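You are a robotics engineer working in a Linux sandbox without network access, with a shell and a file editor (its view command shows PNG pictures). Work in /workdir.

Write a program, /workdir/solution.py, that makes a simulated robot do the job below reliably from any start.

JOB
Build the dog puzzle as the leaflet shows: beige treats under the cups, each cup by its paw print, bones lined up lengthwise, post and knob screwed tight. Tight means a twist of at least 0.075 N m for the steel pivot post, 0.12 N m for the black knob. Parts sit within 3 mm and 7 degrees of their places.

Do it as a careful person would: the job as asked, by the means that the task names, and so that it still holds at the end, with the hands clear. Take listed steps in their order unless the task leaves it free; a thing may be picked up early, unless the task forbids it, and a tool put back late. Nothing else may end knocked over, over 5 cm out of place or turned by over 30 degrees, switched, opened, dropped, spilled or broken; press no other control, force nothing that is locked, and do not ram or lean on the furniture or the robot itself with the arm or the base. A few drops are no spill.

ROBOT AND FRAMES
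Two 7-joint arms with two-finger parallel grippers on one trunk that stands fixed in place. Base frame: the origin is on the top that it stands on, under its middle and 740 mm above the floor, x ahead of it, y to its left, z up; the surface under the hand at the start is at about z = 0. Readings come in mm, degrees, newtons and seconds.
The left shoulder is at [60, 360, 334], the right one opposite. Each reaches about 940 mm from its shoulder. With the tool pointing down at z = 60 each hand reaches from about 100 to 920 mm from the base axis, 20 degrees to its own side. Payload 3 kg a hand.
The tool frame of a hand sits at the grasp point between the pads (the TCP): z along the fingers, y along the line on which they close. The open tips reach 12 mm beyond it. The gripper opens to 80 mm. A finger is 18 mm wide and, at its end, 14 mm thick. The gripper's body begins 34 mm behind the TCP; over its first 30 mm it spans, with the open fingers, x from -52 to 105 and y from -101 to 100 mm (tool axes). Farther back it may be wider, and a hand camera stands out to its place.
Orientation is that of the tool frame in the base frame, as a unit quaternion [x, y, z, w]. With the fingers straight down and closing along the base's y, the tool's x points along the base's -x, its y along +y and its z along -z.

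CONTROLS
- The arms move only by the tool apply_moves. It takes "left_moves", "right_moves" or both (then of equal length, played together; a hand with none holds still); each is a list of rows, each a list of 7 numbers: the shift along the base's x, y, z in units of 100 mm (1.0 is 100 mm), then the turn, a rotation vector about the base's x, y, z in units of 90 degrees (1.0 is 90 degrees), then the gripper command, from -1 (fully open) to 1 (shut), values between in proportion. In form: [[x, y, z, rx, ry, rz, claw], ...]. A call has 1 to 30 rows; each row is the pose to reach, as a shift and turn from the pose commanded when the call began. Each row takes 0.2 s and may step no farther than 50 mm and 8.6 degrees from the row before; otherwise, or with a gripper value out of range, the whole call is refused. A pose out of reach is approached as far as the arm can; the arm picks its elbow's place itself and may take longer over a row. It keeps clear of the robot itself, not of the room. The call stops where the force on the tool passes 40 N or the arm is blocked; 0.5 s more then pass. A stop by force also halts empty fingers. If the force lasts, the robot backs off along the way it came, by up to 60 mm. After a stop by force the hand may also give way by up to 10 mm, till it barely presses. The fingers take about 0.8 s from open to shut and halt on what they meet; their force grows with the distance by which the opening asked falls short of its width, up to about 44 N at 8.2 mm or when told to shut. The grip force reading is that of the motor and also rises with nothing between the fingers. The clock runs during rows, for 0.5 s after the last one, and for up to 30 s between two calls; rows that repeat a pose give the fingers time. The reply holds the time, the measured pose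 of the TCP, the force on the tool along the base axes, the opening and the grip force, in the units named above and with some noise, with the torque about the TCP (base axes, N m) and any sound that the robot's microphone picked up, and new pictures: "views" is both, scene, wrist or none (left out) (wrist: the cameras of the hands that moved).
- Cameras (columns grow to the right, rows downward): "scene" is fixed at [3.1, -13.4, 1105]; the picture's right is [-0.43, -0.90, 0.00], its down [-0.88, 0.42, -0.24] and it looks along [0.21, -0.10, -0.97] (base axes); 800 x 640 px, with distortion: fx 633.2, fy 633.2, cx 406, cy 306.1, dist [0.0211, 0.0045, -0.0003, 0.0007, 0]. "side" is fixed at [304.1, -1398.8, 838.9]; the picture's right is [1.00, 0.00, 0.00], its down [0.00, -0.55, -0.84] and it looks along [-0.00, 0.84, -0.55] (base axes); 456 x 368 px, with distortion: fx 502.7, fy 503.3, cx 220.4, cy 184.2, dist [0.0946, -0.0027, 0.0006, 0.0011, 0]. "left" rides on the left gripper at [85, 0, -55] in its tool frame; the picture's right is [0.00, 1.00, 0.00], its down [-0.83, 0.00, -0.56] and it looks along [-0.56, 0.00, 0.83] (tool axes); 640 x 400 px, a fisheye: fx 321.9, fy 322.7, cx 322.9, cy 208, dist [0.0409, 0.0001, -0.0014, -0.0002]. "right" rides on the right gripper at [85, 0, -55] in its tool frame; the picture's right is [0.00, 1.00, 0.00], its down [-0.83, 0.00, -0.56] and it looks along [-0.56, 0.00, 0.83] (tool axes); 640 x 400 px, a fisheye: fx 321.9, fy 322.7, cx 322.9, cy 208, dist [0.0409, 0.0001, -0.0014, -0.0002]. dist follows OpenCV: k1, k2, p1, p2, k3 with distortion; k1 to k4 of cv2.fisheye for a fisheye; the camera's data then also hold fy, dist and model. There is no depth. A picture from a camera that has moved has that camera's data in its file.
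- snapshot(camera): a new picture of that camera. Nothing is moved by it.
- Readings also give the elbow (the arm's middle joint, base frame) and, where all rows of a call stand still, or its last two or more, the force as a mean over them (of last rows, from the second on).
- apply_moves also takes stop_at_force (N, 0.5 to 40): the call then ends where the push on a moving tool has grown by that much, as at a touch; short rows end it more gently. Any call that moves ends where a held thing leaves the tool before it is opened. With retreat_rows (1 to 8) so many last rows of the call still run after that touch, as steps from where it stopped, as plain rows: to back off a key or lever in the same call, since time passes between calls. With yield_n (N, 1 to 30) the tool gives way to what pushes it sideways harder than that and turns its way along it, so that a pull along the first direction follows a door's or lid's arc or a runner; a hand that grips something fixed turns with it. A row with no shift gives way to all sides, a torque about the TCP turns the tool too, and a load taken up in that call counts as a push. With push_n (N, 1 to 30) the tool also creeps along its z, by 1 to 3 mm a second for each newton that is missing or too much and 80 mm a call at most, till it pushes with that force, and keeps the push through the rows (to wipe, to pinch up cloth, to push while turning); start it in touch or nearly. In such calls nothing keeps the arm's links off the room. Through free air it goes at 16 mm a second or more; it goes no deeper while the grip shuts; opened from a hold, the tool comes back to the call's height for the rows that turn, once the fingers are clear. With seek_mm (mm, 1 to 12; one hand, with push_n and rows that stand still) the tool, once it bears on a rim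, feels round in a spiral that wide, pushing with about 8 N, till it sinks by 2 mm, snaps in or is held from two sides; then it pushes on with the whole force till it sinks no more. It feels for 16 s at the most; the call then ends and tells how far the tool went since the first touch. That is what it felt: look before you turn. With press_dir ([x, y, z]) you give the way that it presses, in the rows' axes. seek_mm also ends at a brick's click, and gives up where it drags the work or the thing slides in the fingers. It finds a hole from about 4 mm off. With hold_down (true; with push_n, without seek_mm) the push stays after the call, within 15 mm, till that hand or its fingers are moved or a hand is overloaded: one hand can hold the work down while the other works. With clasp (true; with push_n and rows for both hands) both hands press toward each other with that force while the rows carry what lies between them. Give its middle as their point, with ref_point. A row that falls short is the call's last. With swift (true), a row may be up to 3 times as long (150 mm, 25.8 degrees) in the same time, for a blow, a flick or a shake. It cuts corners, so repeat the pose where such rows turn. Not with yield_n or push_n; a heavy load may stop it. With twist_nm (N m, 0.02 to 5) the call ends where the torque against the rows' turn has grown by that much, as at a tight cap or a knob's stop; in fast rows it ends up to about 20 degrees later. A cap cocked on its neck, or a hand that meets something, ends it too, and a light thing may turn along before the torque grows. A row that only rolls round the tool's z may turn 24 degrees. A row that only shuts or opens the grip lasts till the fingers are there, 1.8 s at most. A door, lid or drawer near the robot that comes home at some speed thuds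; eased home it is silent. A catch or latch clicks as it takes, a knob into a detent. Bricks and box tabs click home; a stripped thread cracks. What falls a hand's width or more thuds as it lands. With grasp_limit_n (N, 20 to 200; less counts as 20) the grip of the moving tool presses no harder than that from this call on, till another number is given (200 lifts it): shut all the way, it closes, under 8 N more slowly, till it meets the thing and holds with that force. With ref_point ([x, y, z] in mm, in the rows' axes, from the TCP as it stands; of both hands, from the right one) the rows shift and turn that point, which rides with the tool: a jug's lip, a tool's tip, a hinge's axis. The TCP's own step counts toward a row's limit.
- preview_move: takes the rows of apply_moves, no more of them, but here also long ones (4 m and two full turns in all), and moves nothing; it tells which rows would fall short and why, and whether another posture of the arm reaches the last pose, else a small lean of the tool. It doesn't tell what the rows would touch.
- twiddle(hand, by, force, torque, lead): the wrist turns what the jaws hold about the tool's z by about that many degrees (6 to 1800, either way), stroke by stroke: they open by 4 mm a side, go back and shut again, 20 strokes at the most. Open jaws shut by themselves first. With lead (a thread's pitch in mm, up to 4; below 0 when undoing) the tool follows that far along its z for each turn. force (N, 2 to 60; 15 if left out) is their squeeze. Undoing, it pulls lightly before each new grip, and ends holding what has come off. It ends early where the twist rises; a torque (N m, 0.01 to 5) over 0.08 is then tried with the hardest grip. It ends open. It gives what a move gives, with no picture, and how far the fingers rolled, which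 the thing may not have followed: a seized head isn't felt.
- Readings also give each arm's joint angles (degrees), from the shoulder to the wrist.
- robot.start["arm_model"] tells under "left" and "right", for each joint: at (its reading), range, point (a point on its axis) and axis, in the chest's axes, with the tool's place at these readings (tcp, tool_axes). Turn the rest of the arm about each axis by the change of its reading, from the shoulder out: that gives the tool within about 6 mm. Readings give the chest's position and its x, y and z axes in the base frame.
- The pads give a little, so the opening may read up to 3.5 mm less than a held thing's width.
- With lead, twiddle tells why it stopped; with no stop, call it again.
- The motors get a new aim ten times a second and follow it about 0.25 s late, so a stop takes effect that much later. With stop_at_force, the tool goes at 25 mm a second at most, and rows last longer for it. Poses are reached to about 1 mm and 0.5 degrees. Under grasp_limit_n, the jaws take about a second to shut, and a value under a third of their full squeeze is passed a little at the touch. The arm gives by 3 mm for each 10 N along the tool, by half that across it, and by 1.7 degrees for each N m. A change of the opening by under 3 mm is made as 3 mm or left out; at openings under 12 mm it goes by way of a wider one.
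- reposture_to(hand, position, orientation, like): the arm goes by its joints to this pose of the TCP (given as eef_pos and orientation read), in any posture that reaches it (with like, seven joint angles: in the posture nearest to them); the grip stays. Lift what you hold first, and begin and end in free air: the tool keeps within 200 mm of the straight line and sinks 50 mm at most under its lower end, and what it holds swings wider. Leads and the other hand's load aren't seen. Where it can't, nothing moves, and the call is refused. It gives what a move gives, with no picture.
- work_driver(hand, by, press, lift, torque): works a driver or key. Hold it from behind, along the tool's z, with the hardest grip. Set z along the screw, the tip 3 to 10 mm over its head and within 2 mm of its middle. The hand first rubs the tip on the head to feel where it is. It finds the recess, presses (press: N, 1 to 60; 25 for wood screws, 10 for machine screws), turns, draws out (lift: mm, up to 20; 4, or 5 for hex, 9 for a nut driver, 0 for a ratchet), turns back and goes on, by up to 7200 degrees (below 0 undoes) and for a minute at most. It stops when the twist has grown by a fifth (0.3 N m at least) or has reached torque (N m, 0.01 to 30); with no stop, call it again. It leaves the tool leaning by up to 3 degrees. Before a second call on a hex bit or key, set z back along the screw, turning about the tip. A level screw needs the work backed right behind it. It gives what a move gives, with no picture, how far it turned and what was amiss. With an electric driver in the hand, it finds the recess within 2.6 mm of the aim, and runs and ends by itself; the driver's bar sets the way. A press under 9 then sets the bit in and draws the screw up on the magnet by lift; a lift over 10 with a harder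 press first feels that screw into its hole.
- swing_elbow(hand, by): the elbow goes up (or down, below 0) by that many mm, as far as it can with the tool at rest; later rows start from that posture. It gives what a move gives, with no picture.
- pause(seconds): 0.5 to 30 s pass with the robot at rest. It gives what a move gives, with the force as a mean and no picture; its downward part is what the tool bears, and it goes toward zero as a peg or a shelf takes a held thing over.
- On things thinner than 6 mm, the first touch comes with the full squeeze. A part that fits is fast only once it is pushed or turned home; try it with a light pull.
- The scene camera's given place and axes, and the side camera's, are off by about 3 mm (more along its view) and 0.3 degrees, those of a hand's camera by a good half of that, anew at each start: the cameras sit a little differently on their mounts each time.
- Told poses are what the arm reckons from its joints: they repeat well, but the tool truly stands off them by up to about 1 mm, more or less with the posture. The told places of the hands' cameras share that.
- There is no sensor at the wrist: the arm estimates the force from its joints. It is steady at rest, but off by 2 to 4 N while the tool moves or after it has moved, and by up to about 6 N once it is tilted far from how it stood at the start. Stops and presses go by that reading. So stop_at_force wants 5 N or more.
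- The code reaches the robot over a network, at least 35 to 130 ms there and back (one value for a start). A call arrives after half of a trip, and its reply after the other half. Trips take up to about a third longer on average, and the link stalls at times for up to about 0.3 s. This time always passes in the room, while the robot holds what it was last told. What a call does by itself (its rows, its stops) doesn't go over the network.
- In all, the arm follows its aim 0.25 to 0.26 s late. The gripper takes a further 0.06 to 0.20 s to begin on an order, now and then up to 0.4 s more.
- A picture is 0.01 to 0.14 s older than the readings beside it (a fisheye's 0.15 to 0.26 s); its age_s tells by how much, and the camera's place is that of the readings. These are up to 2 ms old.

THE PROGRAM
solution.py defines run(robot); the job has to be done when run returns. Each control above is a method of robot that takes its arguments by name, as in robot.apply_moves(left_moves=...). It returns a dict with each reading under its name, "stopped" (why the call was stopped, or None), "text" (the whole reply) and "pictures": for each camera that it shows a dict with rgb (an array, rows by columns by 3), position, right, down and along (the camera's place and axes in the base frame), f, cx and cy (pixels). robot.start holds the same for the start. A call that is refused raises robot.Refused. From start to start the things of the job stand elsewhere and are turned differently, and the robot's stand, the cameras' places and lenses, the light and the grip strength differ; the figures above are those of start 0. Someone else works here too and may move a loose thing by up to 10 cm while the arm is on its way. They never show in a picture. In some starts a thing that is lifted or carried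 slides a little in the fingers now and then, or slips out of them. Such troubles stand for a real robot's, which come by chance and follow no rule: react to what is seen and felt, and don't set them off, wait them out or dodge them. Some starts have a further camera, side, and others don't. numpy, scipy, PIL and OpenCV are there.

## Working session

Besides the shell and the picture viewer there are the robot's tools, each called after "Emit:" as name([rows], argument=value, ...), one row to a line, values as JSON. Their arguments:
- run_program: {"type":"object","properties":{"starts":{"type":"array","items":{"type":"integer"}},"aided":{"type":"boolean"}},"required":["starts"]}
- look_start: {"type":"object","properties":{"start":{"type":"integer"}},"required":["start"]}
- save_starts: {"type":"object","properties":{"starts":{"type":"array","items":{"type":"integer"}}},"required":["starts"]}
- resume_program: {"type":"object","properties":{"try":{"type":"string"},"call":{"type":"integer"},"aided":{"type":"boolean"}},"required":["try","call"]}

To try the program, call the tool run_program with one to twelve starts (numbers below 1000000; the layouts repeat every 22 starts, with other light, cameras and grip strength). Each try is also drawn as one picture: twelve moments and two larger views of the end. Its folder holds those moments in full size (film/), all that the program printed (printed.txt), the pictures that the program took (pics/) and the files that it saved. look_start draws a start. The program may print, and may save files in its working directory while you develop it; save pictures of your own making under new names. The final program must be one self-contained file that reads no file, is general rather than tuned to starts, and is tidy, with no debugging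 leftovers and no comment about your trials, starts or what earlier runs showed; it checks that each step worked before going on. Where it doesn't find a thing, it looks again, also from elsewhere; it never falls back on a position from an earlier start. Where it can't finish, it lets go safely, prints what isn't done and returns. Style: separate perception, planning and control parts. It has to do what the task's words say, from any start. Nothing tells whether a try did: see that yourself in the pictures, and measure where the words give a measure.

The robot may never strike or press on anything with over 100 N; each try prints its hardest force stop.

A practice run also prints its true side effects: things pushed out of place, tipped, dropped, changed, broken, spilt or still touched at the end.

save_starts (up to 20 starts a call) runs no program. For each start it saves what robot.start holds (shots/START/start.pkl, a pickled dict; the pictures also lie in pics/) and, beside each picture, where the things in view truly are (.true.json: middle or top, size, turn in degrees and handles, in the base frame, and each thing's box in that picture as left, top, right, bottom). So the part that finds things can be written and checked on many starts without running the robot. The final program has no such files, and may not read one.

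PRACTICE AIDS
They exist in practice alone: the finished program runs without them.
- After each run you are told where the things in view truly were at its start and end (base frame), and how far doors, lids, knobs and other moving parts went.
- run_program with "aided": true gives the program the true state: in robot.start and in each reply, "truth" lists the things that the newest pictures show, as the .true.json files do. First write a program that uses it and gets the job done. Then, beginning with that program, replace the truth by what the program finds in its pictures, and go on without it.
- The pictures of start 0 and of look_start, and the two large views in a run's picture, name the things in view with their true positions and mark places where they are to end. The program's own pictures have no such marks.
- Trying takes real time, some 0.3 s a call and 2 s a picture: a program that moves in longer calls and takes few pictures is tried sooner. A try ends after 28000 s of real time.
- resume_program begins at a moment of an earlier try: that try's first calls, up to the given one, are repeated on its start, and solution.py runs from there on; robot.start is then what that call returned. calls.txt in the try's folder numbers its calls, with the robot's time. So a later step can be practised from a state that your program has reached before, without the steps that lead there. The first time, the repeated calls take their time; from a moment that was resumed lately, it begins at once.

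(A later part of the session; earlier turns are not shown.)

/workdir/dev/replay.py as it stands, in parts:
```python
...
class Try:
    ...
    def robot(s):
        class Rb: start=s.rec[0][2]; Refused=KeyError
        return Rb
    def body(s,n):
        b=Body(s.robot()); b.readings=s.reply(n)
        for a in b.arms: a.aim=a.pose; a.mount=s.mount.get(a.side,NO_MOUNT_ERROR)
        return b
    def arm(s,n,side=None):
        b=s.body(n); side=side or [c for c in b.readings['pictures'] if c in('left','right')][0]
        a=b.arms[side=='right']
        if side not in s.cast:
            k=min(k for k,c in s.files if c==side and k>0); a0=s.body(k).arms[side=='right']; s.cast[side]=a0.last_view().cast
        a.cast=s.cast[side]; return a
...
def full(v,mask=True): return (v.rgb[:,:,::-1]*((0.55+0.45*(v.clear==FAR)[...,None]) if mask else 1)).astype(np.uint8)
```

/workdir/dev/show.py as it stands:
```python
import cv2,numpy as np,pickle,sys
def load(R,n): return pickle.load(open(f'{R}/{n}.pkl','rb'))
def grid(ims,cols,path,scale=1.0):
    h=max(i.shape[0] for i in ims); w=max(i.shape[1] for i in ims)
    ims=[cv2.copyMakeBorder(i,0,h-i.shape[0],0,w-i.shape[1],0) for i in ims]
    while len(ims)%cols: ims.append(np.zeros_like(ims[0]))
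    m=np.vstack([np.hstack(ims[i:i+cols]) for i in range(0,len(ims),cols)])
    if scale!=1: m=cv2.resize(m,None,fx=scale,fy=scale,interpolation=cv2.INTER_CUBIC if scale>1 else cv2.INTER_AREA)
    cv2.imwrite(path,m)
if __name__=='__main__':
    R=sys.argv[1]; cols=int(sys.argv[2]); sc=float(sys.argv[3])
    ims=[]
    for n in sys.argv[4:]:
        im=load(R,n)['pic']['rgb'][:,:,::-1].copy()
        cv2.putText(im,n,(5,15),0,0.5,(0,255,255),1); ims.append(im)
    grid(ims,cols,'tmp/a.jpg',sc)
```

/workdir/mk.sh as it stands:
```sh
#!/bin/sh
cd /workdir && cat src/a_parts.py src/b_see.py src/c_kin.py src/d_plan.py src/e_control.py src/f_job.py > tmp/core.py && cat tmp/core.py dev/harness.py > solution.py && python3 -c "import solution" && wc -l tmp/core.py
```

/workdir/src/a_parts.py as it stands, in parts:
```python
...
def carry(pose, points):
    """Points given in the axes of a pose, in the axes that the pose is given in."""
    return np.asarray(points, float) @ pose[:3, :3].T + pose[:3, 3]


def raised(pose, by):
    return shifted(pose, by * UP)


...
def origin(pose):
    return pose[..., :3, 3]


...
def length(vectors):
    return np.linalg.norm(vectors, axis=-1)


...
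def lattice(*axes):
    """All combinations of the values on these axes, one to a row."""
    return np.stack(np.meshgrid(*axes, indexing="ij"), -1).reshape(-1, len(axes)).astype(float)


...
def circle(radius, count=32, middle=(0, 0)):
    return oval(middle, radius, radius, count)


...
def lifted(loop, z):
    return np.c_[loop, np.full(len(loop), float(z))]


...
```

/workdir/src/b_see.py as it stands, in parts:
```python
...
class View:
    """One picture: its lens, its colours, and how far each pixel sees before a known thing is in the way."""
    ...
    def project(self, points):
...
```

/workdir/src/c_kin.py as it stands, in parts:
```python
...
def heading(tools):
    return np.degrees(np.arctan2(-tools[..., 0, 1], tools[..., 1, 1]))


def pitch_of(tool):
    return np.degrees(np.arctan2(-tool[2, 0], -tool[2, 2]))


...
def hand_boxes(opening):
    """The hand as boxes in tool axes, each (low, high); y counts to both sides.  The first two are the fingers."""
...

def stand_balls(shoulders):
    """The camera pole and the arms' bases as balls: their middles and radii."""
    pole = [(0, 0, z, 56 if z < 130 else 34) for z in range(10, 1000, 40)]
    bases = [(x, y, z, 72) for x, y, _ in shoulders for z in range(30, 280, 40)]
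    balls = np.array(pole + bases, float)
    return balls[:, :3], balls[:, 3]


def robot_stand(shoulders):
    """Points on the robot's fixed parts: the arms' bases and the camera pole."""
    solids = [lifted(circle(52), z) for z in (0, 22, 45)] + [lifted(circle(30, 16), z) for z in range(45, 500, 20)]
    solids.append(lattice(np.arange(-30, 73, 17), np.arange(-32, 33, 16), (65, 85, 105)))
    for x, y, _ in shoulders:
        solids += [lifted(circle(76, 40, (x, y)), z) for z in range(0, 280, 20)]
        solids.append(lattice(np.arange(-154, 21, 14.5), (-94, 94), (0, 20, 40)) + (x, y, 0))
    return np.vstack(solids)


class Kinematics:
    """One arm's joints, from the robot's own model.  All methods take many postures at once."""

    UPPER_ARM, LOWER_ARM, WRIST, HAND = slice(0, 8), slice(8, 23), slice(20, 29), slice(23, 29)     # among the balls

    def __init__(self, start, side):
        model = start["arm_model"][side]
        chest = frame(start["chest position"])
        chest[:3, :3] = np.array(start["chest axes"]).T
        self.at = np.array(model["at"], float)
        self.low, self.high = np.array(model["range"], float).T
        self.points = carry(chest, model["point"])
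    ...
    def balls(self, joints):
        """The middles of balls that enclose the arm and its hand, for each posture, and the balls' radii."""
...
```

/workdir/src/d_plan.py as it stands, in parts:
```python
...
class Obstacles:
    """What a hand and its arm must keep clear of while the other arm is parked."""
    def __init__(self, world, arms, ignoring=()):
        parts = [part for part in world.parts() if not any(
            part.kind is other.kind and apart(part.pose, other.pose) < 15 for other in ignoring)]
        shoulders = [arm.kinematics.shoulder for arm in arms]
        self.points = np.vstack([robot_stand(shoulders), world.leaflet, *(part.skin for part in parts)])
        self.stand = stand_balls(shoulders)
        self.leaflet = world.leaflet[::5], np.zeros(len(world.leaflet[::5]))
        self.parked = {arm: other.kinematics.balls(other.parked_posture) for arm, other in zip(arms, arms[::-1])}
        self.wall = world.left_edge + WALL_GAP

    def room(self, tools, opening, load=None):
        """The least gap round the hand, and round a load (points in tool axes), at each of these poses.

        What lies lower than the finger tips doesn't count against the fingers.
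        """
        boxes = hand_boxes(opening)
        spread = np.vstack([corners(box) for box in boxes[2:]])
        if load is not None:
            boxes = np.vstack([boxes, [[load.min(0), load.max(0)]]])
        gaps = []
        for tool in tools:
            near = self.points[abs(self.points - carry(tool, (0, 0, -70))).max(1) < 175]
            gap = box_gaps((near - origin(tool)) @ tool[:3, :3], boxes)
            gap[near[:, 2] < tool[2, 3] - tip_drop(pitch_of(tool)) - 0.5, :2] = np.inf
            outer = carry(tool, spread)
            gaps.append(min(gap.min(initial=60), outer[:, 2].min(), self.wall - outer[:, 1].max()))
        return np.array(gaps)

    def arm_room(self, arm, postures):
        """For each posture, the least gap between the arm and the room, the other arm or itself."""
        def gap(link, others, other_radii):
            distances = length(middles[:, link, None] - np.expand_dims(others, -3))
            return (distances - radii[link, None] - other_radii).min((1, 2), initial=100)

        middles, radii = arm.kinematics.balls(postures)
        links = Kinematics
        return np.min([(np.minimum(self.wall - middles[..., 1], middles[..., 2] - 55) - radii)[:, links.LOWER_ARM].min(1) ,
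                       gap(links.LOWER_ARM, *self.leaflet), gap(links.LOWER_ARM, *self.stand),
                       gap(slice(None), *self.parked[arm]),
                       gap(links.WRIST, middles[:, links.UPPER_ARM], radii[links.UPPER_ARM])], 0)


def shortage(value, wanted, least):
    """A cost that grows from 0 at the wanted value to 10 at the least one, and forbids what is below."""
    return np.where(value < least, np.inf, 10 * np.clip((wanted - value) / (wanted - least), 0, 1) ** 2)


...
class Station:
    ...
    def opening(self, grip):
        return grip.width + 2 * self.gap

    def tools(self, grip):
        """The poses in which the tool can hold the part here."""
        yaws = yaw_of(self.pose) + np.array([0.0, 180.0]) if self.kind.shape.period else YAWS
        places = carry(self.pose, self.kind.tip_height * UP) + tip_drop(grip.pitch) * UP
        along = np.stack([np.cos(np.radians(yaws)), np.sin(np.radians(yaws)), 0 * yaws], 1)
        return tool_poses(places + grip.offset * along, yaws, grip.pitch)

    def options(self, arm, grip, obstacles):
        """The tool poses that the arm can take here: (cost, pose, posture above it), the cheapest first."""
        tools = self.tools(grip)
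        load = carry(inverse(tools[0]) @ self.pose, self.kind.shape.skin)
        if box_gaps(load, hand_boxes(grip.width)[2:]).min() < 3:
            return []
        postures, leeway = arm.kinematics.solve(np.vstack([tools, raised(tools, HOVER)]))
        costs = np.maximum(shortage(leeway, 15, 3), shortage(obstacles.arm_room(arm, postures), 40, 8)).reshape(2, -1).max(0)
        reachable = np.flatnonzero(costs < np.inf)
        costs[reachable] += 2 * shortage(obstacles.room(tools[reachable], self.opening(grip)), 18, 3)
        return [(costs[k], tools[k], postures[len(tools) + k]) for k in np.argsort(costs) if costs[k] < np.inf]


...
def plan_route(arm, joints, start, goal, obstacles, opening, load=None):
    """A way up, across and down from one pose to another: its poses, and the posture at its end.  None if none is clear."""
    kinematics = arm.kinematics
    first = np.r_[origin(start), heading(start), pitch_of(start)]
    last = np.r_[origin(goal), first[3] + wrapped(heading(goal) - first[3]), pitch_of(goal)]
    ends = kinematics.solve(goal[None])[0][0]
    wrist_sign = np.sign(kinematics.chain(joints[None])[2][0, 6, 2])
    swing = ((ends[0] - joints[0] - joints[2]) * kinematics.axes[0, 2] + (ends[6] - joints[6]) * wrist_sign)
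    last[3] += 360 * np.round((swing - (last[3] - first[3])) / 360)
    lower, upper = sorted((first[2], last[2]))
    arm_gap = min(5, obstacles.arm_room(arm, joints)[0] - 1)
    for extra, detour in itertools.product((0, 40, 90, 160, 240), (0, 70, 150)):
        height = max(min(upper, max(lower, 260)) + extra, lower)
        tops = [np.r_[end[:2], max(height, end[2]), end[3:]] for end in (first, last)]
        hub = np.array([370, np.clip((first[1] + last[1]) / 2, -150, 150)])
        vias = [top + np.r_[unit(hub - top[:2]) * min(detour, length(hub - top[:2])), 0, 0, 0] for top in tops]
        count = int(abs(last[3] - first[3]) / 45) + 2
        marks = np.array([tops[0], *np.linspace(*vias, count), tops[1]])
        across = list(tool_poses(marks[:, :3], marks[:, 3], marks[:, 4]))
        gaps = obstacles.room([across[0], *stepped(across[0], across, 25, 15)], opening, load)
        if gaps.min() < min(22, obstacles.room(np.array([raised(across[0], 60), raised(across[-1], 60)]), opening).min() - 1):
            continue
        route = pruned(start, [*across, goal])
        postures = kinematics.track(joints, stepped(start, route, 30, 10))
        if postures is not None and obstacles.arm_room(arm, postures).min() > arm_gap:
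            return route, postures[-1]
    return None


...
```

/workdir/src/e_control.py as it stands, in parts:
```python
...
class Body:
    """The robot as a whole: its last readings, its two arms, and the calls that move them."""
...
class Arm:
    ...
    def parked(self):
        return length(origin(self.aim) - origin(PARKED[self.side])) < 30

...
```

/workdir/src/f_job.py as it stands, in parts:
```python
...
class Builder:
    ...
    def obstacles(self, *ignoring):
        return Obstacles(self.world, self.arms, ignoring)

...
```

```bash
cd /workdir && ls runs/012_start10 && cat > tmp/r4.py <<'E'
import sys; sys.path.insert(0,'dev')
from replay import *
import collections
D=pickle.load(open('runs/012_start10/pv.pkl','rb')); T=Try('012_start10'); body=Body(T.robot()); arms=body.arms
class W: leaflet=np.zeros((0,3)); left_edge=5000; parts=staticmethod(lambda:[])
ob=Obstacles(W,arms)
def why(t):
    if 'every row' in t: return 'ok'
    m=re.search(r'\(row \d+: ([^;]*);',t); return m[1] if m else t[:60]
print(collections.Counter((int(d['mode']),why(d['text']),d['ps'] is None) for d in D))
def comps(a,q,other):
    m,r=a.kinematics.balls(q); K=Kinematics
    def gap(l,o,orr): return (length(m[:,l,None]-np.expand_dims(o,-3))-r[l,None]-orr).min()
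    sm,sr=ob.stand; oa=arms[a.side=='left']
    return [gap(K.LOWER_ARM,sm[:25],sr[:25]),gap(K.LOWER_ARM,sm[25:],sr[25:]),gap(slice(None),*oa.kinematics.balls(other)),gap(K.WRIST,m[:,K.UPPER_ARM],r[K.UPPER_ARM]),(m[:,K.LOWER_ARM,2]-55-r[K.LOWER_ARM]).min()]
rows=[]
for d in D:
    if d['ps'] is None: continue
    a=arms[d['side']=='right']; c=comps(a,d['ps'],d['other']); rows.append((why(d['text']),np.array(c),ob.room([d['g']],40)[0],d))
for k,nm in enumerate(['pole','bases','other','self','table']):
    print(nm)
    for lo in range(-70,50,10):
        sel=[r for r in rows if r[1][:4].argmin()==k and lo<=r[1][k]<lo+10] if k<4 else [r for r in rows if r[1].argmin()==4 and lo<=r[1][4]<lo+10]
        if sel: print('  ',lo,dict(collections.Counter(r[0][-14:] for r in sel)))
E
python3 tmp/r4.py
```

```text
calls.txt
film
film.png
log.txt
pics
printed.txt
pv.pkl
rec.pkl
solution.py
Counter({(1, 'ok', False): 257, (2, 'ok', False): 230, (1, "the arm would meet the robot's body", False): 97, (0, 'ok', False): 86, (1, 'the arm would meet the other arm', False): 84, (2, "the arm would meet the robot's body", False): 37, (2, 'the arm would meet the other arm', False): 29, (2, 'ok', True): 16, (0, "the arm would meet the robot's body", True): 16, (0, 'ok', True): 13, (1, "the arm would meet the robot's body", True): 9, (2, "the arm would meet the robot's body", True): 8, (1, 'ok', True): 7, (1, 'the arm would meet the other arm', True): 5, (0, 'joint 4 at its end (1 is at the shoulder)', True): 2, (2, 'joint 4 at its end (1 is at the shoulder)', True): 2, (2, 'joint 2, 4 at its end (1 is at the shoulder)', True): 1, (0, 'joint 2, 4 at its end (1 is at the shoulder)', True): 1})
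pole
   -70 {"e robot's body": 9, ' the other arm': 2}
   -60 {' the other arm': 4, 'ok': 16, "e robot's body": 3}
   -50 {'ok': 19, ' the other arm': 2, "e robot's body": 5}
   -40 {'ok': 38, ' the other arm': 4, "e robot's body": 6}
   -30 {'ok': 31, ' the other arm': 2, "e robot's body": 8}
   -20 {'ok': 42, "e robot's body": 4, ' the other arm': 2}
   -10 {'ok': 32, "e robot's body": 4, ' the other arm': 1}
   0 {'ok': 36, "e robot's body": 5, ' the other arm': 1}
   10 {'ok': 30, "e robot's body": 7}
   20 {'ok': 25, "e robot's body": 5}
   30 {'ok': 19, "e robot's body": 1}
   40 {'ok': 20, "e robot's body": 2}
bases
   -60 {' the other arm': 2}
   -50 {' the other arm': 7}
   -40 {' the other arm': 5, "e robot's body": 1}
   -30 {' the other arm': 8, "e robot's body": 1, 'ok': 1}
   -20 {"e robot's body": 2, ' the other arm': 3, 'ok': 2}
   -10 {' the other arm': 4, 'ok': 3, "e robot's body": 2}
   0 {'ok': 4, "e robot's body": 1}
   10 {'ok': 7, "e robot's body": 1}
   20 {'ok': 8, "e robot's body": 2}
   30 {'ok': 7}
   40 {"e robot's body": 1, 'ok': 4}
other
   -70 {' the other arm': 2}
   -60 {' the other arm': 8}
   -50 {' the other arm': 16}
   -40 {' the other arm': 11, "e robot's body": 1}
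   -30 {' the other arm': 7, "e robot's body": 3}
   -20 {"e robot's body": 6, ' the other arm': 9}
   -10 {'ok': 10, "e robot's body": 10, ' the other arm': 7}
   0 {'ok': 5, "e robot's body": 3, ' the other arm': 2}
   10 {'ok': 13, "e robot's body": 13}
   20 {'ok': 21, "e robot's body": 12}
   30 {'ok': 20, "e robot's body": 10}
   40 {'ok': 18}
self
   40 {'ok': 2}
table
   -10 {'ok': 30, "e robot's body": 2}
   0 {'ok': 48, "e robot's body": 4}
   10 {'ok': 64, "e robot's body": 9}
   20 {'ok': 49, "e robot's body": 5}
   30 {'ok': 3}
   40 {'ok': 2}
```

```bash
cd /workdir && cat >> tmp/r4.py <<'E'
print('----')
for r in [r for r in rows if 'body' in r[0]][::4]:
    d=r[3]; g=d['g']; a=arms[d['side']=='right']; m,rr=a.kinematics.balls(d['ps'][-1])
    print(d['side'][0],int(d['mode']),origin(g).round(),round(heading(g)),round(pitch_of(g)),r[1].round(),round(r[2]),d['ps'][-1].round(),re.search(r'row.*?;.*?;',d['text']+';')[0].replace("the arm would meet the robot's body",''))
E
python3 tmp/r4.py | sed -n '/----/,$p' | cut -c1-200
```

```text
----
l 2 [ 32. -69.  90.] 100 16 [-75. 104.  37. 235.  94.] 8 [  80.   14.   12.  140.    1.   42. -168.] row 5 (row 5: ; short by 34.0 mm and 0.0 degrees;
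l 1 [ 137. -203.   90.] 147 23 [ 53.  47.  -0. 268.  89.] -5 [  66.   33.   13.  110.   11.   55. -143.] row 6 (row 6: ; short by 37.0 mm and 0.0 degrees;
l 2 [93. 16. 45.] -46 -38 [  9. 173. 132. 207.  28.] -7 [ 49.  23.  26. 142.  10.  51.  21.] row 6 (row 6: ; short by 17.0 mm and 0.0 degrees;
l 1 [ 173. -257.   45.] 60 -24 [ 52.  71.  28. 271.  44.] -5 [ 58.  39.  22. 119.  26.   8. 109.] row 6 (row 6: ; short by 25.0 mm and 0.0 degrees;
l 1 [ 151. -181.   18.] 146 16 [ 43.  72.  33. 269.  22.] 20 [  66.   37.   12.  116.    6.   39. -142.] row 5, 6 (row 5: ; short by 11.0 mm and 0.0 degrees;
l 2 [ 30. -73.  45.] -32 -38 [ -3. 101.  60. 231.  28.] -4 [ 54.  30.  29. 132.  20.  48.  34.] row 6 (row 6: ; short by 12.0 mm and 0.0 degrees;
l 1 [ 189. -217.   45.] -56 0 [ 40.  64.  44. 271.  54.] 13 [ 62.  36.  15. 116. -17.  30.  33.] row 6 (row 6: ; short by 74.0 mm and 0.0 degrees;
l 1 [ 201. -273.   45.] -4 -8 [ 58.  49.  10. 271.  53.] 6 [ 61.  44.  16. 101.  -6.  40.  74.] row 6 (row 6: ; short by 47.0 mm and 0.0 degrees;
l 2 [ 89. -88.  90.] -72 8 [-59. 161. 108. 244.  98.] 3 [ 55.  14.  26. 150. -35.  12.  41.] row 6 (row 6: ; short by 75.0 mm and 0.0 degrees;
l 1 [ 184. -245.   45.] 13 0 [ 49.  41.  29. 271.  54.] 1 [ 62.  39.  16. 110. -19.  33. 104.] row 6 (row 6: ; short by 59.0 mm and 0.0 degrees;
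l 1 [ 100. -161.   90.] 94 0 [-44.  75.  22. 260.  99.] 18 [  72.   21.   12.  133.   -9.   27. -174.] row 6 (row 6: ; short by 5.0 mm and 0.0 degrees;
l 2 [  30. -114.   90.] -93 -8 [-79.  94.  25. 254.  98.] -8 [ 61.  20.  30. 136. -17.  36.  13.] row 5 (row 5: ; short by 34.0 mm and 0.0 degrees;
l 2 [  13. -150.   45.] -18 -45 [ 42.  59.  12. 251.  19.] 12 [ 56.  38.  28. 119.  30.  51.  40.] row 6 (row 6: ; short by 75.0 mm and 0.0 degrees;
l 1 [ 171. -278.   18.] 79 -31 [ 52.  45.   5. 271.  10.] 2 [ 57.  49.  29. 115.  42. -10. 108.] row 5, 6 (row 5: ; short by 21.0 mm and 0.0 degrees;
l 1 [  81. -162.   90.] -27 -24 [ 10.  58.  20. 265.  89.] 9 [ 56.  28.  27. 123.  10.  47.  47.] row 6 (row 6: ; short by 34.0 mm and 0.0 degrees;
l 1 [ 158. -184.   18.] 119 16 [ 41.  47.  21. 268.  22.] 9 [  68.   39.   11.  112.   -4.   45. -161.] row 5, 6 (row 5: ; short by 7.0 mm and 0.0 degrees;
r 1 [217. 294.  90.] -122 8 [ 33.  18. -16. 271.  98.] -7 [  69.   43.    9.   90.   -4.   55. -160.] row 6 (row 6: ; short by 31.0 mm and 0.0 degrees;
r 1 [160. 222.  90.] -16 0 [ 13.  42.  12. 271.  99.] 10 [ 64.  30.  16. 118. -14.  34. 106.] row 6 (row 6: ; short by 14.0 mm and 0.0 degrees;
r 1 [197. 356.  18.] 136 16 [ 22.  -6. -20. 271.  22.] 13 [ 69.  55.  10.  86.  11.  32. -70.] row 5, 6 (row 5: ; short by 17.0 mm and 0.0 degrees;
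r 1 [204. 236.  90.] -135 -8 [ 27.  61.  34. 271.  98.] 11 [  69.   30.    7.  118.  -18.   26. -135.] row 6 (row 6: ; short by 31.0 mm and 0.0 degrees;
r 2 [49. 61. 18.] 12 -38 [ 14. 147.  95. 238.   1.] -7 [ 56.  30.  24. 138.  40.  38.  31.] row 6 (row 6: ; short by 42.0 mm and 0.0 degrees;
r 1 [240. 384.  45.] -71 -45 [ 50.  38.  36. 271.  19.] 15 [60. 57. 22. 86. 70. 11. 72.] row 6 (row 6: ; short by 76.0 mm and 0.0 degrees;
r 2 [-16. 169.  45.] -10 -38 [-13.  76.  31. 245.  28.] 19 [ 62.  34.  30. 128.  54.  27.  48.] row 6 (row 6: ; short by 73.0 mm and 0.0 degrees;
r 1 [180. 206.  18.] -40 -8 [ 40.  84.  63. 271.  26.] 17 [ 63.  37.  13. 121.  -1.  19. 115.] row 6 (row 6: ; short by 64.0 mm and 0.0 degrees;
r 1 [279. 377.  18.] -86 -8 [ 41.  24.  31. 271.  26.] 42 [  65.   62.   11.   71.   -9.   40. -197.] row 5, 6 (row 5: ; short by 162.0 mm and 0.0 degrees;
r 1 [ 67. 216.  45.] -129 -45 [-18.  87.  28. 264.  19.] 16 [  69.   34.   23.  125. -116.   40.  -39.] row 6 (row 6: ; short by 37.0 mm and 0.0 degrees;
r 1 [211. 270.  18.] -142 8 [ 30.  34.  -2. 271.  26.] 4 [  69.   47.    8.   96.   -1.   43. -143.] row 5, 6 (row 5: ; short by 24.0 mm and 0.0 degrees;
r 1 [150. 173.  18.] 43 -38 [ 61.  46.  16. 271.   1.] 18 [60. 47. 16. 99.  8. 69. 26.] row 5, 6 (row 5: ; short by 14.0 mm and 0.0 degrees;
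r 1 [244. 436.  45.] -87 -8 [ 12. -26. -11. 271.  53.] 16 [  70.   73.   14.   46.  -13.   54. -193.] row 4, 5, 6 (row 4: ; short by 4.0 mm and 9.0 degrees;
r 2 [44. 80. 45.] -94 0 [-67. 152.  80. 236.  54.] -6 [  88.   19.    3.  147.   -4.   14. -171.] row 5 (row 5: ; short by 37.0 mm and 0.0 degrees;
r 1 [ 85. 190.  18.] 24 16 [-33.  56.  11. 258.  22.] 0 [ 69.  36.  17. 123. -62.  27. 115.] row 5, 6 (row 5: ; short by 47.0 mm and 0.0 degrees;
r 2 [123.  61.  18.] 115 -31 [-40.  59.   5. 269.  10.] -7 [ 65.  32.  20. 128. -32.  55.  -4.] row 6 (row 6: ; short by 7.0 mm and 0.0 degrees;
r 1 [111. 185.  18.] 6 -16 [ 19.  63.  43. 269.  22.] 6 [ 63.  36.  19. 122.   9.  28.  64.] row 5, 6 (row 5: ; short by 29.0 mm and 0.0 degrees;
r 1 [264. 387.  45.] -112 -24 [ 38.  45.  35. 271.  43.] 13 [  66.   56.    9.   85.  -27.   17. -154.] row 6 (row 6: ; short by 57.0 mm and 0.0 degrees;
```

```bash
cd /workdir && python3 - <<'E'
import pickle,cv2,numpy as np,sys
sys.path.insert(0,'dev')
from show import grid
ims=[]
for s in range(22):
    st=pickle.load(open(f'shots/{s}/start.pkl','rb')); p=st['pictures']
    print(s,np.round(p['scene']['position']),np.round(p['scene']['along'],2),'side' in p and np.round(p['side']['position']),st['chest position'])
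    if 'side' in p and len(ims)<6: ims.append(cv2.resize(p['side']['rgb'][:,:,::-1],None,fx=1.2,fy=1.2))
grid(ims,3,'tmp/a.jpg')
E
```

```text
0 [   3.  -13. 1105.] [ 0.21 -0.1  -0.97] [  304. -1399.   839.] [0.1, 0.1, 334.2]
1 [-124.   47. 1461.] [ 0.24 -0.1  -0.96] [  139. -1034.   722.] [0.2, 0.0, 334.0]
2 [  46.  -97. 1149.] [ 0.17 -0.02 -0.98] [  154. -1052.   675.] [-0.0, 0.0, 334.0]
3 [ -55.   20. 1151.] [ 0.27 -0.11 -0.96] [   64. -1138.   463.] [0.0, -0.1, 333.9]
4 [-101.   46. 1129.] [ 0.29  0.18 -0.94] [ 369. -674.  698.] [0.0, 0.1, 333.9]
5 [-123.  -60. 1108.] [ 0.39 -0.09 -0.92] [   -2. -1046.   722.] [-0.1, -0.1, 333.9]
6 [ 577. -184. 1140.] [-0.29 -0.04 -0.96] [  45. -977.  747.] [-0.1, -0.1, 334.0]
7 [-119.   59. 1132.] [ 0.3  -0.09 -0.95] [ 296. -780.  932.] [0.2, 0.1, 334.0]
8 [  71. -367. 1173.] [ 0.27  0.17 -0.95] [-256.  274.  921.] [0.2, -0.1, 334.0]
9 [  44.  133. 1498.] [ 0.21  0.08 -0.97] [-223.  800.  798.] [-0.1, -0.0, 334.1]
10 [ -16.   78. 1179.] [ 0.18 -0.02 -0.98] [  424. -1005.  1097.] [0.0, -0.1, 333.9]
11 [  64.   30. 1104.] [ 0.16 -0.19 -0.97] [ 124. -991.  733.] [-0.1, -0.0, 333.8]
12 [-102.   19.  891.] [ 0.4   0.13 -0.9 ] [ 309. -638.  666.] [0.1, 0.0, 333.9]
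13 [ 269.  158. 1091.] [-0.05 -0.26 -0.96] [  19. -786.  861.] [-0.1, -0.0, 333.8]
14 [ 136.  -85. 1171.] [ 0.08 -0.02 -1.  ] [  40. -953.  794.] [-0.0, -0.0, 333.9]
15 [  76.   -3. 1166.] [ 0.1  -0.03 -0.99] [ -304. -1711.   654.] [-0.1, -0.0, 334.0]
16 [ 212.   55. 1203.] [-0.02 -0.12 -0.99] [-277.  429. 1316.] [0.1, 0.0, 334.0]
17 [ 507. -273. 1175.] [-0.2   0.   -0.98] [   77. -1053.   670.] [0.2, 0.2, 333.9]
18 [-99.  14. 893.] [ 0.44  0.1  -0.89] [187. 711. 934.] [0.1, 0.0, 334.1]
19 [ -58.   22. 1126.] [ 0.26 -0.08 -0.96] [  214. -1089.   669.] [-0.1, 0.1, 333.8]
20 [  17.  153. 1064.] [ 0.37 -0.1  -0.92] [ 144. -702.  700.] [-0.0, -0.1, 334.0]
21 [  40.   -0. 1078.] [ 0.21 -0.12 -0.97] [  137. -1004.   652.] [0.1, -0.1, 334.1]
```

View /workdir/tmp/a.jpg

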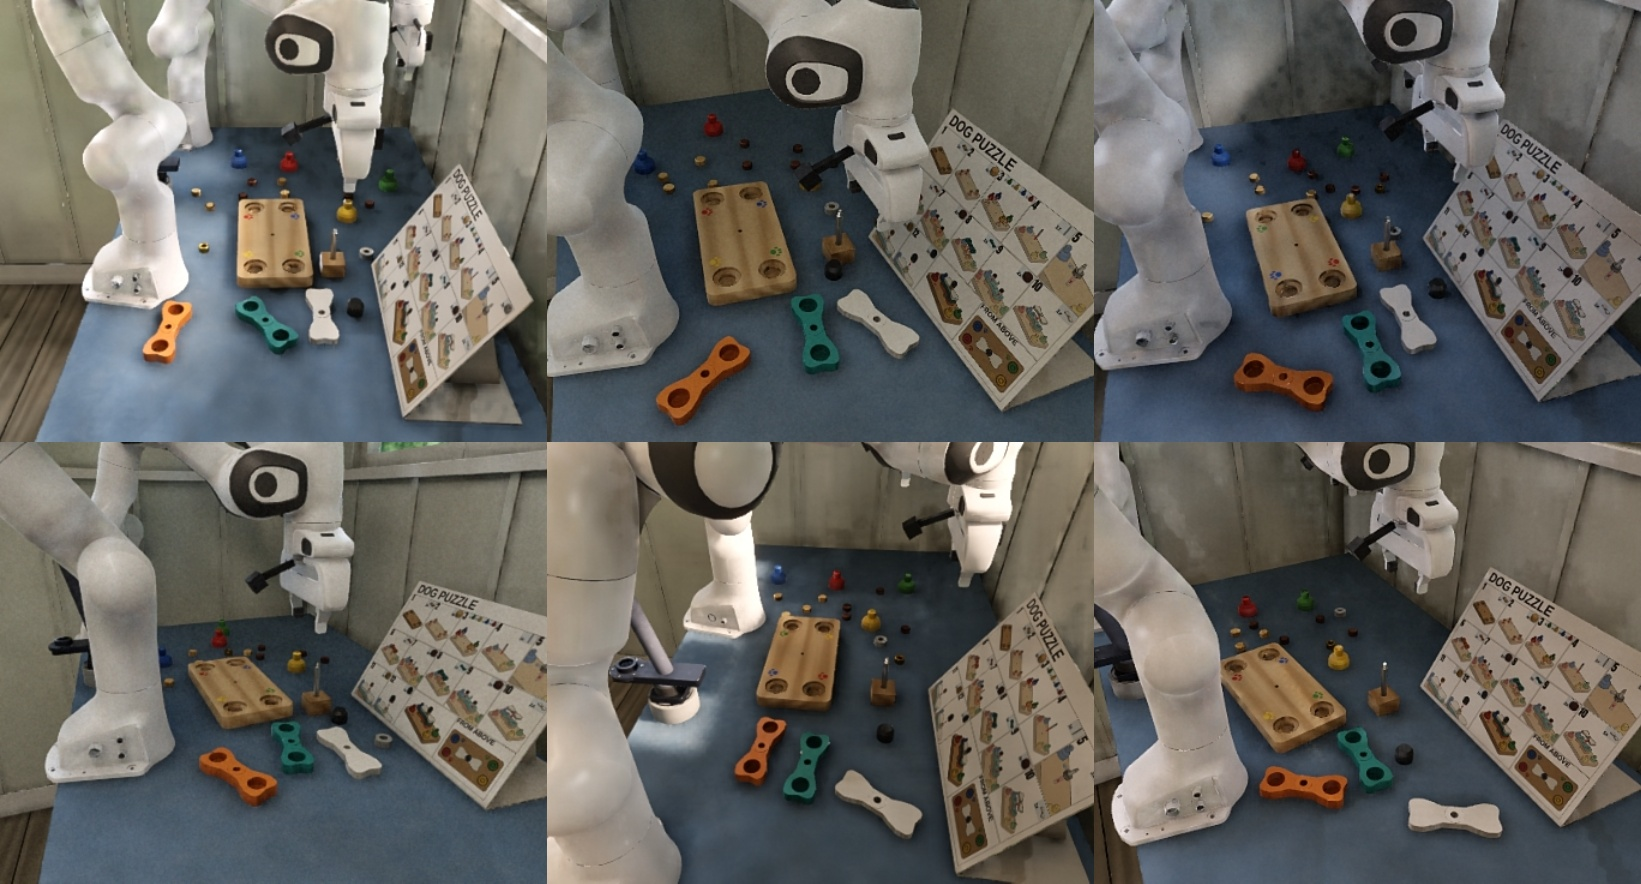

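```bash
cd /workdir && cat > tmp/r5.py <<'E'
import sys; sys.path.insert(0,'dev')
from replay import *
D=pickle.load(open('runs/012_start10/pv.pkl','rb'))
def surf():
    P=[]
    for b in hand_boxes(80):
        for sg in (1,-1):
            P.append(lattice(*[np.linspace(lo,hi,int((hi-lo)/10)+2) for lo,hi in b.T])*(1,sg,1))
    return np.vstack(P)
S=surf()
ok=np.vstack([carry(raised(d['g'],z),S) for d in D if 'every row' in d['text'] for z in (0,)])
stops=[]
for d in D:
    m=re.search(r"short: row 6 \(row 6: the arm would meet the robot's body; short by ([\d.]+) mm",d['text'])
    if m: stops.append(carry(raised(d['g'],float(m[1])),S))
ims=[]
for z0,z1 in((0,40),(40,80),(80,110),(110,140),(140,180),(180,260)):
    im=np.zeros((300,900,3),np.uint8); px=lambda p:(int(450-p[1]*.8),int(220-p[0]*.8))
    for P,c in [(np.vstack(stops),(0,0,160)),(ok,(0,200,0))]:
        Q=P[(P[:,2]>z0)&(P[:,2]<z1)]; u=(450-Q[:,1]*.8).astype(int); v=(220-Q[:,0]*.8).astype(int); k=(u>=0)&(u<900)&(v>=0)&(v<300); im[v[k],u[k]]=c
    for y in(-360,360):
        for r in(76,100,125): cv2.circle(im,px((60,y)),int(r*.8),(255,255,255),1)
    for r in(50,100): cv2.circle(im,px((0,0)),int(r*.8),(255,255,255),1)
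    cv2.putText(im,f'{z0}-{z1}',(5,290),0,.6,(0,255,255),1); ims.append(im)
grid(ims,2,'tmp/a.jpg')
# pole
ims=[]
for s,cam in((0,'scene'),(4,'side'),(3,'side'),(13,'scene'),(6,'scene'),(12,'side'),(8,'side'),(16,'side')):
    st=pickle.load(open(f'shots/{s}/start.pkl','rb')); v=View(st['pictures'][cam]); k=1.0 if cam=='scene' else 1.7
    im=cv2.resize(st['pictures'][cam]['rgb'][:,:,::-1],None,fx=k,fy=k)
    for lean,c in((0,(0,0,255)),(.2,(0,255,0)),(.4,(255,255,0))):
        for z in range(0,900,50): cv2.circle(im,tuple((v.project(np.array([-lean*max(z-60,0),0,z]))*k).astype(int).tolist()),2,c,-1)
    for p in lattice((-30,72),(-32,32),(65,105)): cv2.circle(im,tuple((v.project(p)*k).astype(int).tolist()),2,(255,0,255),-1)
    ims.append(im)
grid(ims,4,'tmp/b.jpg',.6)
E
python3 tmp/r5.py
```

```text
(no output)
```

View /workdir/tmp/a.jpg

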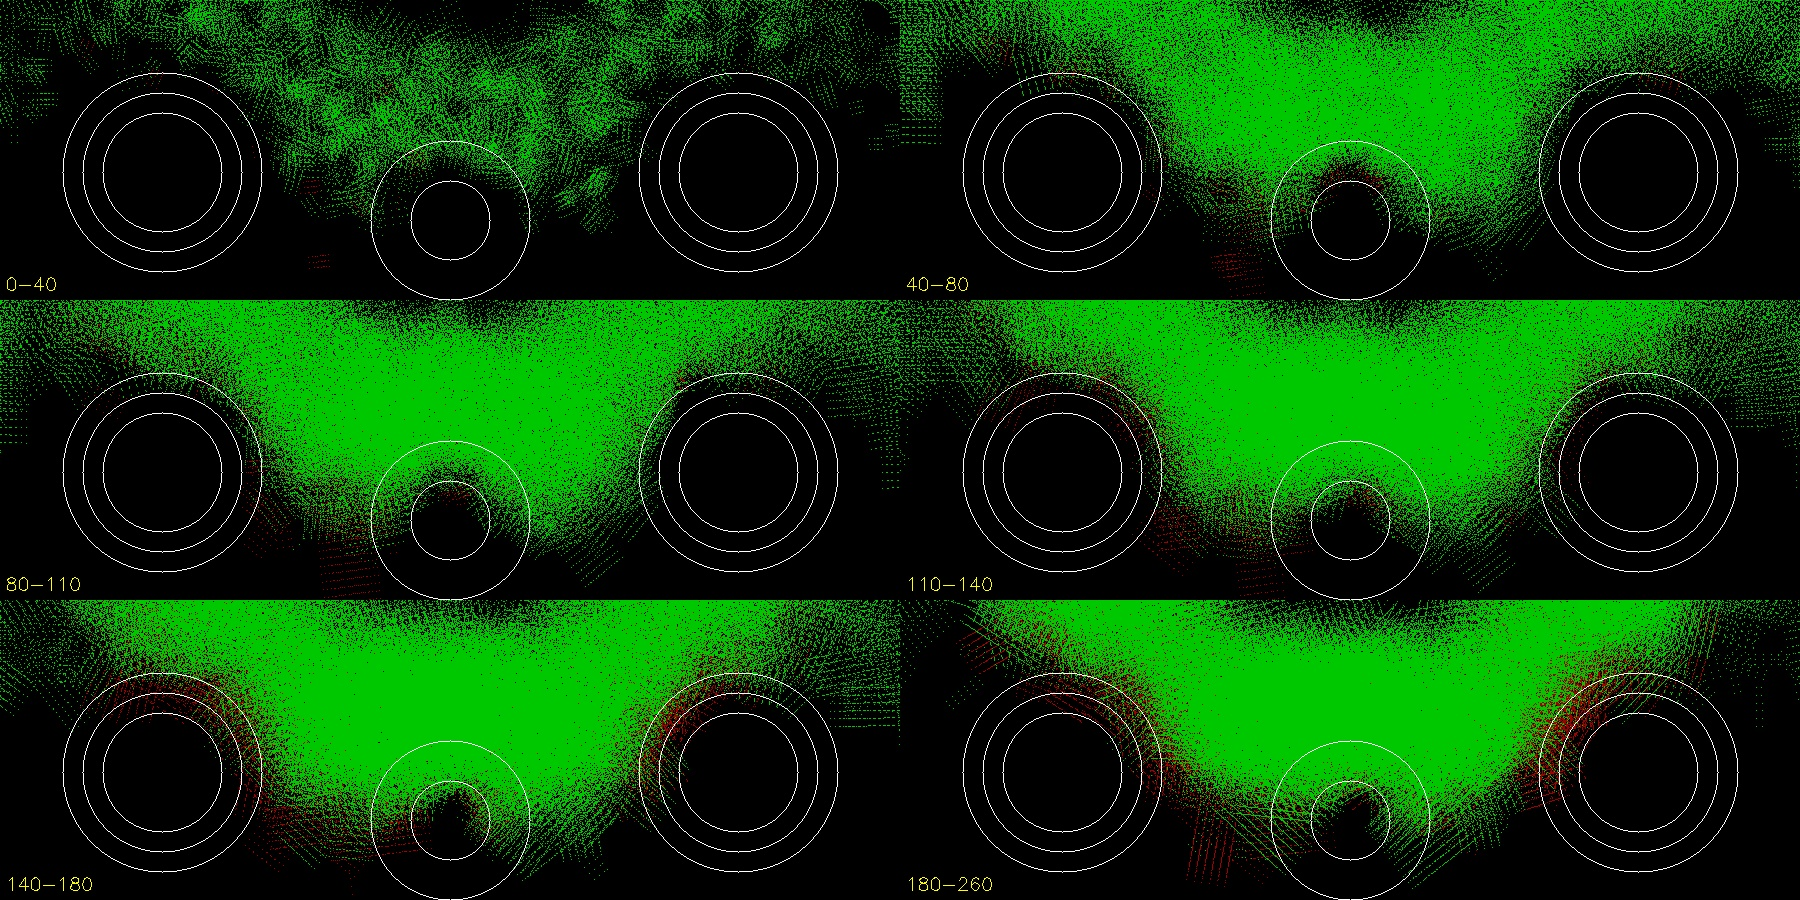

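View /workdir/tmp/b.jpg

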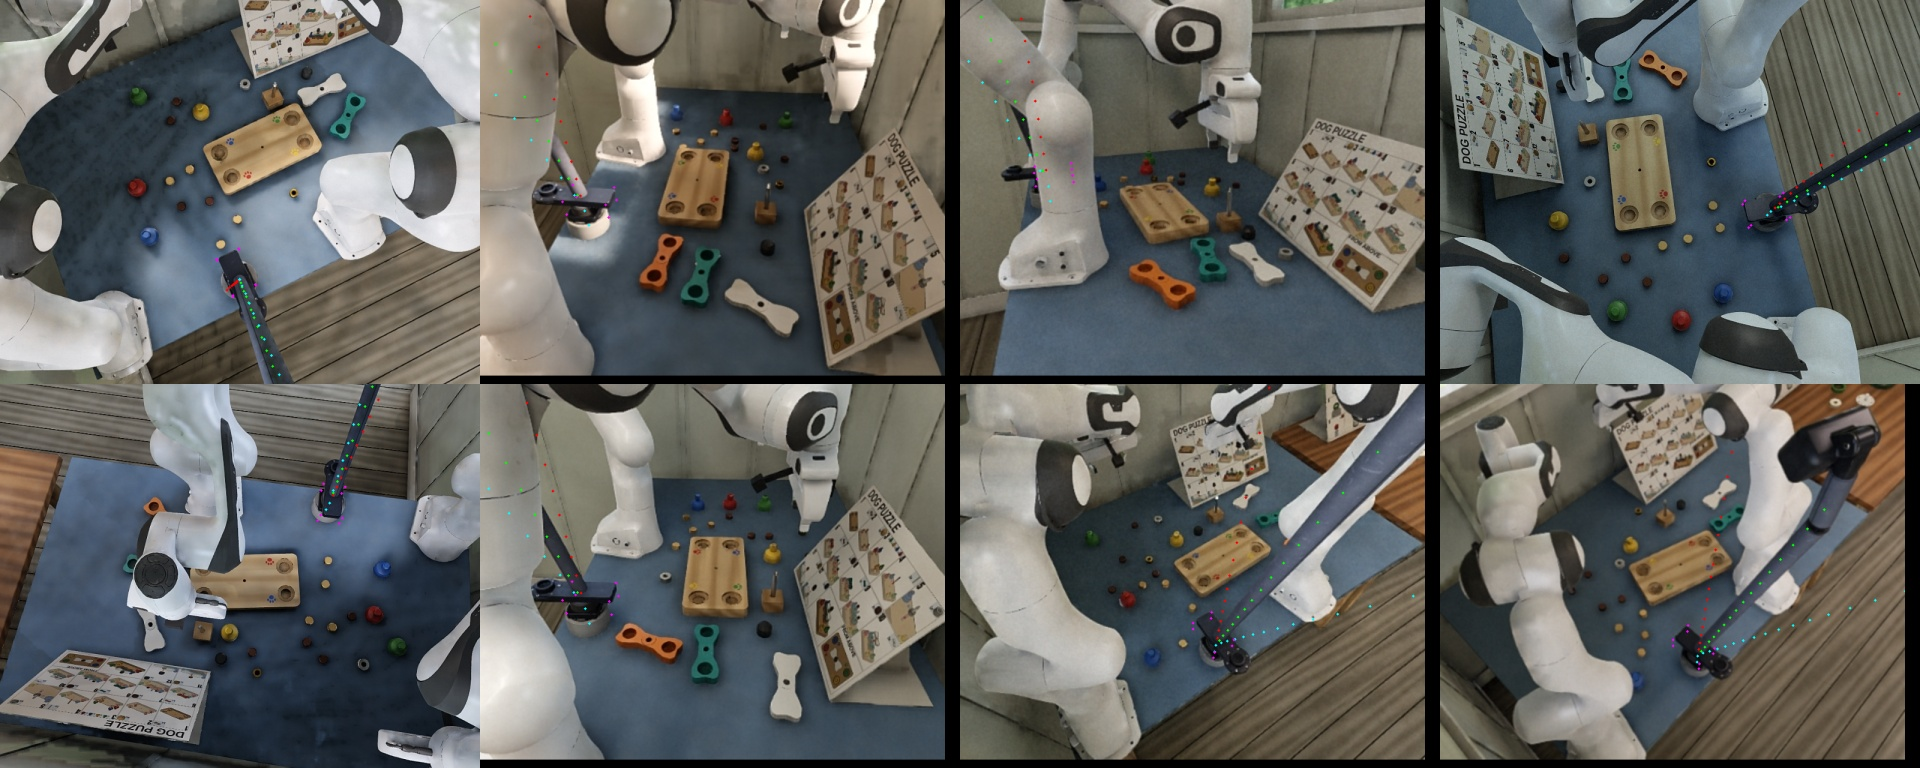

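```bash
cd /workdir && python3 - <<'E'
p='src/c_kin.py'; s=open(p).read()
a=s.index('def stand_balls'); b=s.index('class Kinematics')
s=s[:a]+'''def stand_balls(shoulders):
    """The camera pole, which leans back, and the arms' bases as balls: their middles and radii."""
    pole = [(-0.2 * max(z - 60, 0), 0, z, 52 if z < 50 else 26) for z in range(10, 900, 30)]
    bracket = [(x, 0, 90, 24) for x in (-45, 20, 45)]
    bases = [(x, y, z, 72 if z < 150 else 60) for x, y, _ in shoulders for z in range(30, 280, 40)]
    balls = np.array(pole + bracket + bases, float)
    return balls[:, :3], balls[:, 3]


def robot_stand(shoulders):
    """Points round the robot's fixed parts, with the margin that the robot itself keeps from its arms' bases."""
    solids = [lifted(circle(52), z) for z in (0, 22, 45)]
    solids += [lifted(circle(28, 16, (-0.2 * (z - 60), 0)), z) for z in range(60, 500, 20)]
    solids.append(lattice(np.arange(-70, 67, 17), (-24, -8, 8, 24), (75, 90, 105)))
    for x, y, _ in shoulders:
        solids += [lifted(circle(98 if z < 150 else 80, 40, (x, y)), z) for z in range(0, 280, 20)]
        solids.append(lattice(np.arange(-154, 21, 14.5), (-104, 104), (0, 20, 40, 60)) + (x, y, 0))
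    return np.vstack(solids)


'''+s[b:]
s=s.replace("UPPER_ARM, LOWER_ARM, WRIST, HAND = slice(0, 8), slice(8, 23), slice(20, 29), slice(23, 29)     # among the balls",
"UPPER_ARM, LOWER_ARM = slice(0, 8), slice(8, 22)     # among the balls")
open(p,'w').write(s)
p='src/d_plan.py'; s=open(p).read()
s=s.replace('''        self.points = np.vstack([robot_stand(shoulders), world.leaflet, *(part.skin for part in parts)])
        self.stand = stand_balls(shoulders)
        self.leaflet = world.leaflet[::5], np.zeros(len(world.leaflet[::5]))
''','''        things = np.vstack([world.leaflet, *(part.skin for part in parts)])
        self.points = np.vstack([robot_stand(shoulders), things])
        tall, (middles, radii) = things[things[:, 2] > 70][::7], stand_balls(shoulders)
        self.fixed = np.vstack([tall, middles]), np.r_[np.full(len(tall), 10), radii]
''')
s=s.replace('''    def room(self, tools, opening, load=None):''','''    def room(self, tools, opening, load=None, axis=None):''')
s=s.replace('''        What lies lower than the finger tips doesn't count against the fingers.
        """
''','''        What lies lower than the finger tips doesn't count against the fingers, and what
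        stands on the given upright axis (the post, under a part that goes over it) not at all.
        """
        points = self.points if axis is None else self.points[length(self.points[:, :2] - axis) > 8]
''')
s=s.replace("near = self.points[abs(self.points - carry","near = points[abs(points - carry")
a=s.index('    def arm_room'); b=s.index('def shortage')
s=s[:a]+'''    def arm_room(self, arm, postures):
        """For each posture, the least gap between the arm and the other arm or the room."""
        middles, radii = arm.kinematics.balls(postures)
        lower = Kinematics.LOWER_ARM
        gaps = [(np.minimum(self.wall - middles[..., 1], middles[..., 2] - 45) - radii)[:, lower].min(1)]
        for link, (others, other_radii) in ((lower, self.fixed), (slice(None), self.parked[arm])):
            distances = length(middles[:, link, None] - np.expand_dims(others, -3))
            gaps.append((distances - radii[link, None] - other_radii).min((1, 2)))
        return np.min(gaps, 0)


'''+s[b:]
s=s.replace("shortage(obstacles.arm_room(arm, postures), 40, 8)","shortage(obstacles.arm_room(arm, postures), 25, 2)")
s=s.replace("        costs[reachable] += 2 * shortage(obstacles.room(tools[reachable], self.opening(grip)), 18, 3)\n",
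"        room = obstacles.room(tools[reachable], self.opening(grip), axis=origin(self.pose)[:2])\n        costs[reachable] += 2 * shortage(room, 15, 3)\n")
s=s.replace("arm_gap = min(5, obstacles","arm_gap = min(0, obstacles")
open(p,'w').write(s)
E
./mk.sh && (python3 dev/t_plan.py $(seq 0 10) > tmp/p1.txt 2>&1 & python3 dev/t_plan.py $(seq 11 21) > tmp/p2.txt 2>&1; wait; cat tmp/p1.txt tmp/p2.txt | sed 's/[a-z]*:unseen//g')
```

```text
1553 tmp/core.py
0 [ 318. -225.] 7s bei:l-38c20 ora:r-31Lc19->[445.  50.] tea:r-31c11 whi:r-31c12  kno:r-8c17
1 [ 279. -220.] 7s bei:l-38c12 yel:l23c9 ora:FAIL[ 150. -521.] tea:r-38c13 whi:r-38c12 kno:l8c29
2 [ 279. -247.] 5s bei:l-24c9 blu:l-45c18 ora:r-38c16 tea:r-38c18 whi:r-38c16 kno:r23c38
3 [ 300. -184.] 5s  ora:r-38c13 tea:r-31c13 whi:r-24c10 kno:r-8c16
4 [257. 181.] 9s bei:r-24c10 bei:l-31c10 bei:FAIL[188. 377.] bei:FAIL[188. 377.] blu:l-31c12 gre:l-45c21 bro:r-24c14 bro:l-45c17
5 [ 260. -185.] 6s bei:r-24c13 ora:r-38c21 tea:r-38c18 whi:r-38c12  kno:r-16c22
6 [ 285. -228.] 25s ora:FAIL[ 111. -509.] tea:r-38c15 whi:r-38c15 
7 [ 286. -121.] 6s bei:l-31c10 ora:r-31Lc22->[445. -21.] tea:r-38c13 
8 [ 261. -222.] 7s bei:l-38c13 bei:r23c24 yel:l23c9  ora:r-38c17 tea:r-38c15 whi:r0Lc15->[470. -47.] 
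9 [284. 186.] 8s bei:r0c12 bei:r-31c15 bei:l-31c10 bei:FAIL[165. 387.] blu:l-31c11 gre:l-45c16 ora:l-16c15 bro:r-24c12 bro:l-38c16
10 [305. -10.] 4s bei:r-45c16 kno:l0c15
11 [ 298. -208.] 7s bei:r23c28 spa:l8c22 ora:FAIL[ 189. -471.] tea:r-31c11 whi:r-31c11 kno:r-16c20
12 [305. 190.] 6s bei:r-24c11 bei:l-31c11 bei:l-38c21 bei:FAIL[177. 327.] red:l-45c13 ora:l-24c10 bro:r-16c12 whi:r0c15
13 [ 322. -186.] 13s pos:l8c9 ora:r-38c16 tea:r-31c11 
14 [ 321. -222.] 14s pos:l8c9 ora:r-38Lc21->[445.  78.] tea:r-38c16 whi:r-24c22 kno:r-16c18
15 [ 324. -133.] 8s bei:l-24c9 spa:FAIL[ 219. -340.] ora:r-38Lc19->[295. 117.] tea:l8c15
16 [ 264. -210.] 21s bei:r0c2->[395.  15.] bei:l23c40 red:l-31c11 blu:l-45c20 ora:r-45Lc22->[ 495. -110.] tea:r-38c15 whi:r-31c12 col:l-31c11 kno:r-24c25
17 [ 294. -219.] 5s bei:l-31c11 ora:r-38c18 tea:r-31c11 whi:r-31c12  kno:r16c25
18 [277.  81.] 4s bei:r0c10 bei:FAIL[200. 409.] red:l-38c12 blu:l-38c12 
19 [ 286. -190.] 5s ora:FAIL[ 200. -478.] tea:r-31c11 whi:r-31c11 kno:r-16c19
20 [323. -21.] 5s bei:r16c14 bei:FAIL[178. 298.] ora:l-38c31
21 [ 303. -211.] 8s ora:r-38Lc42->[295.  39.] ora:l-16c11 tea:r-38c15 whi:r-24c10 kno:r-16c18
```

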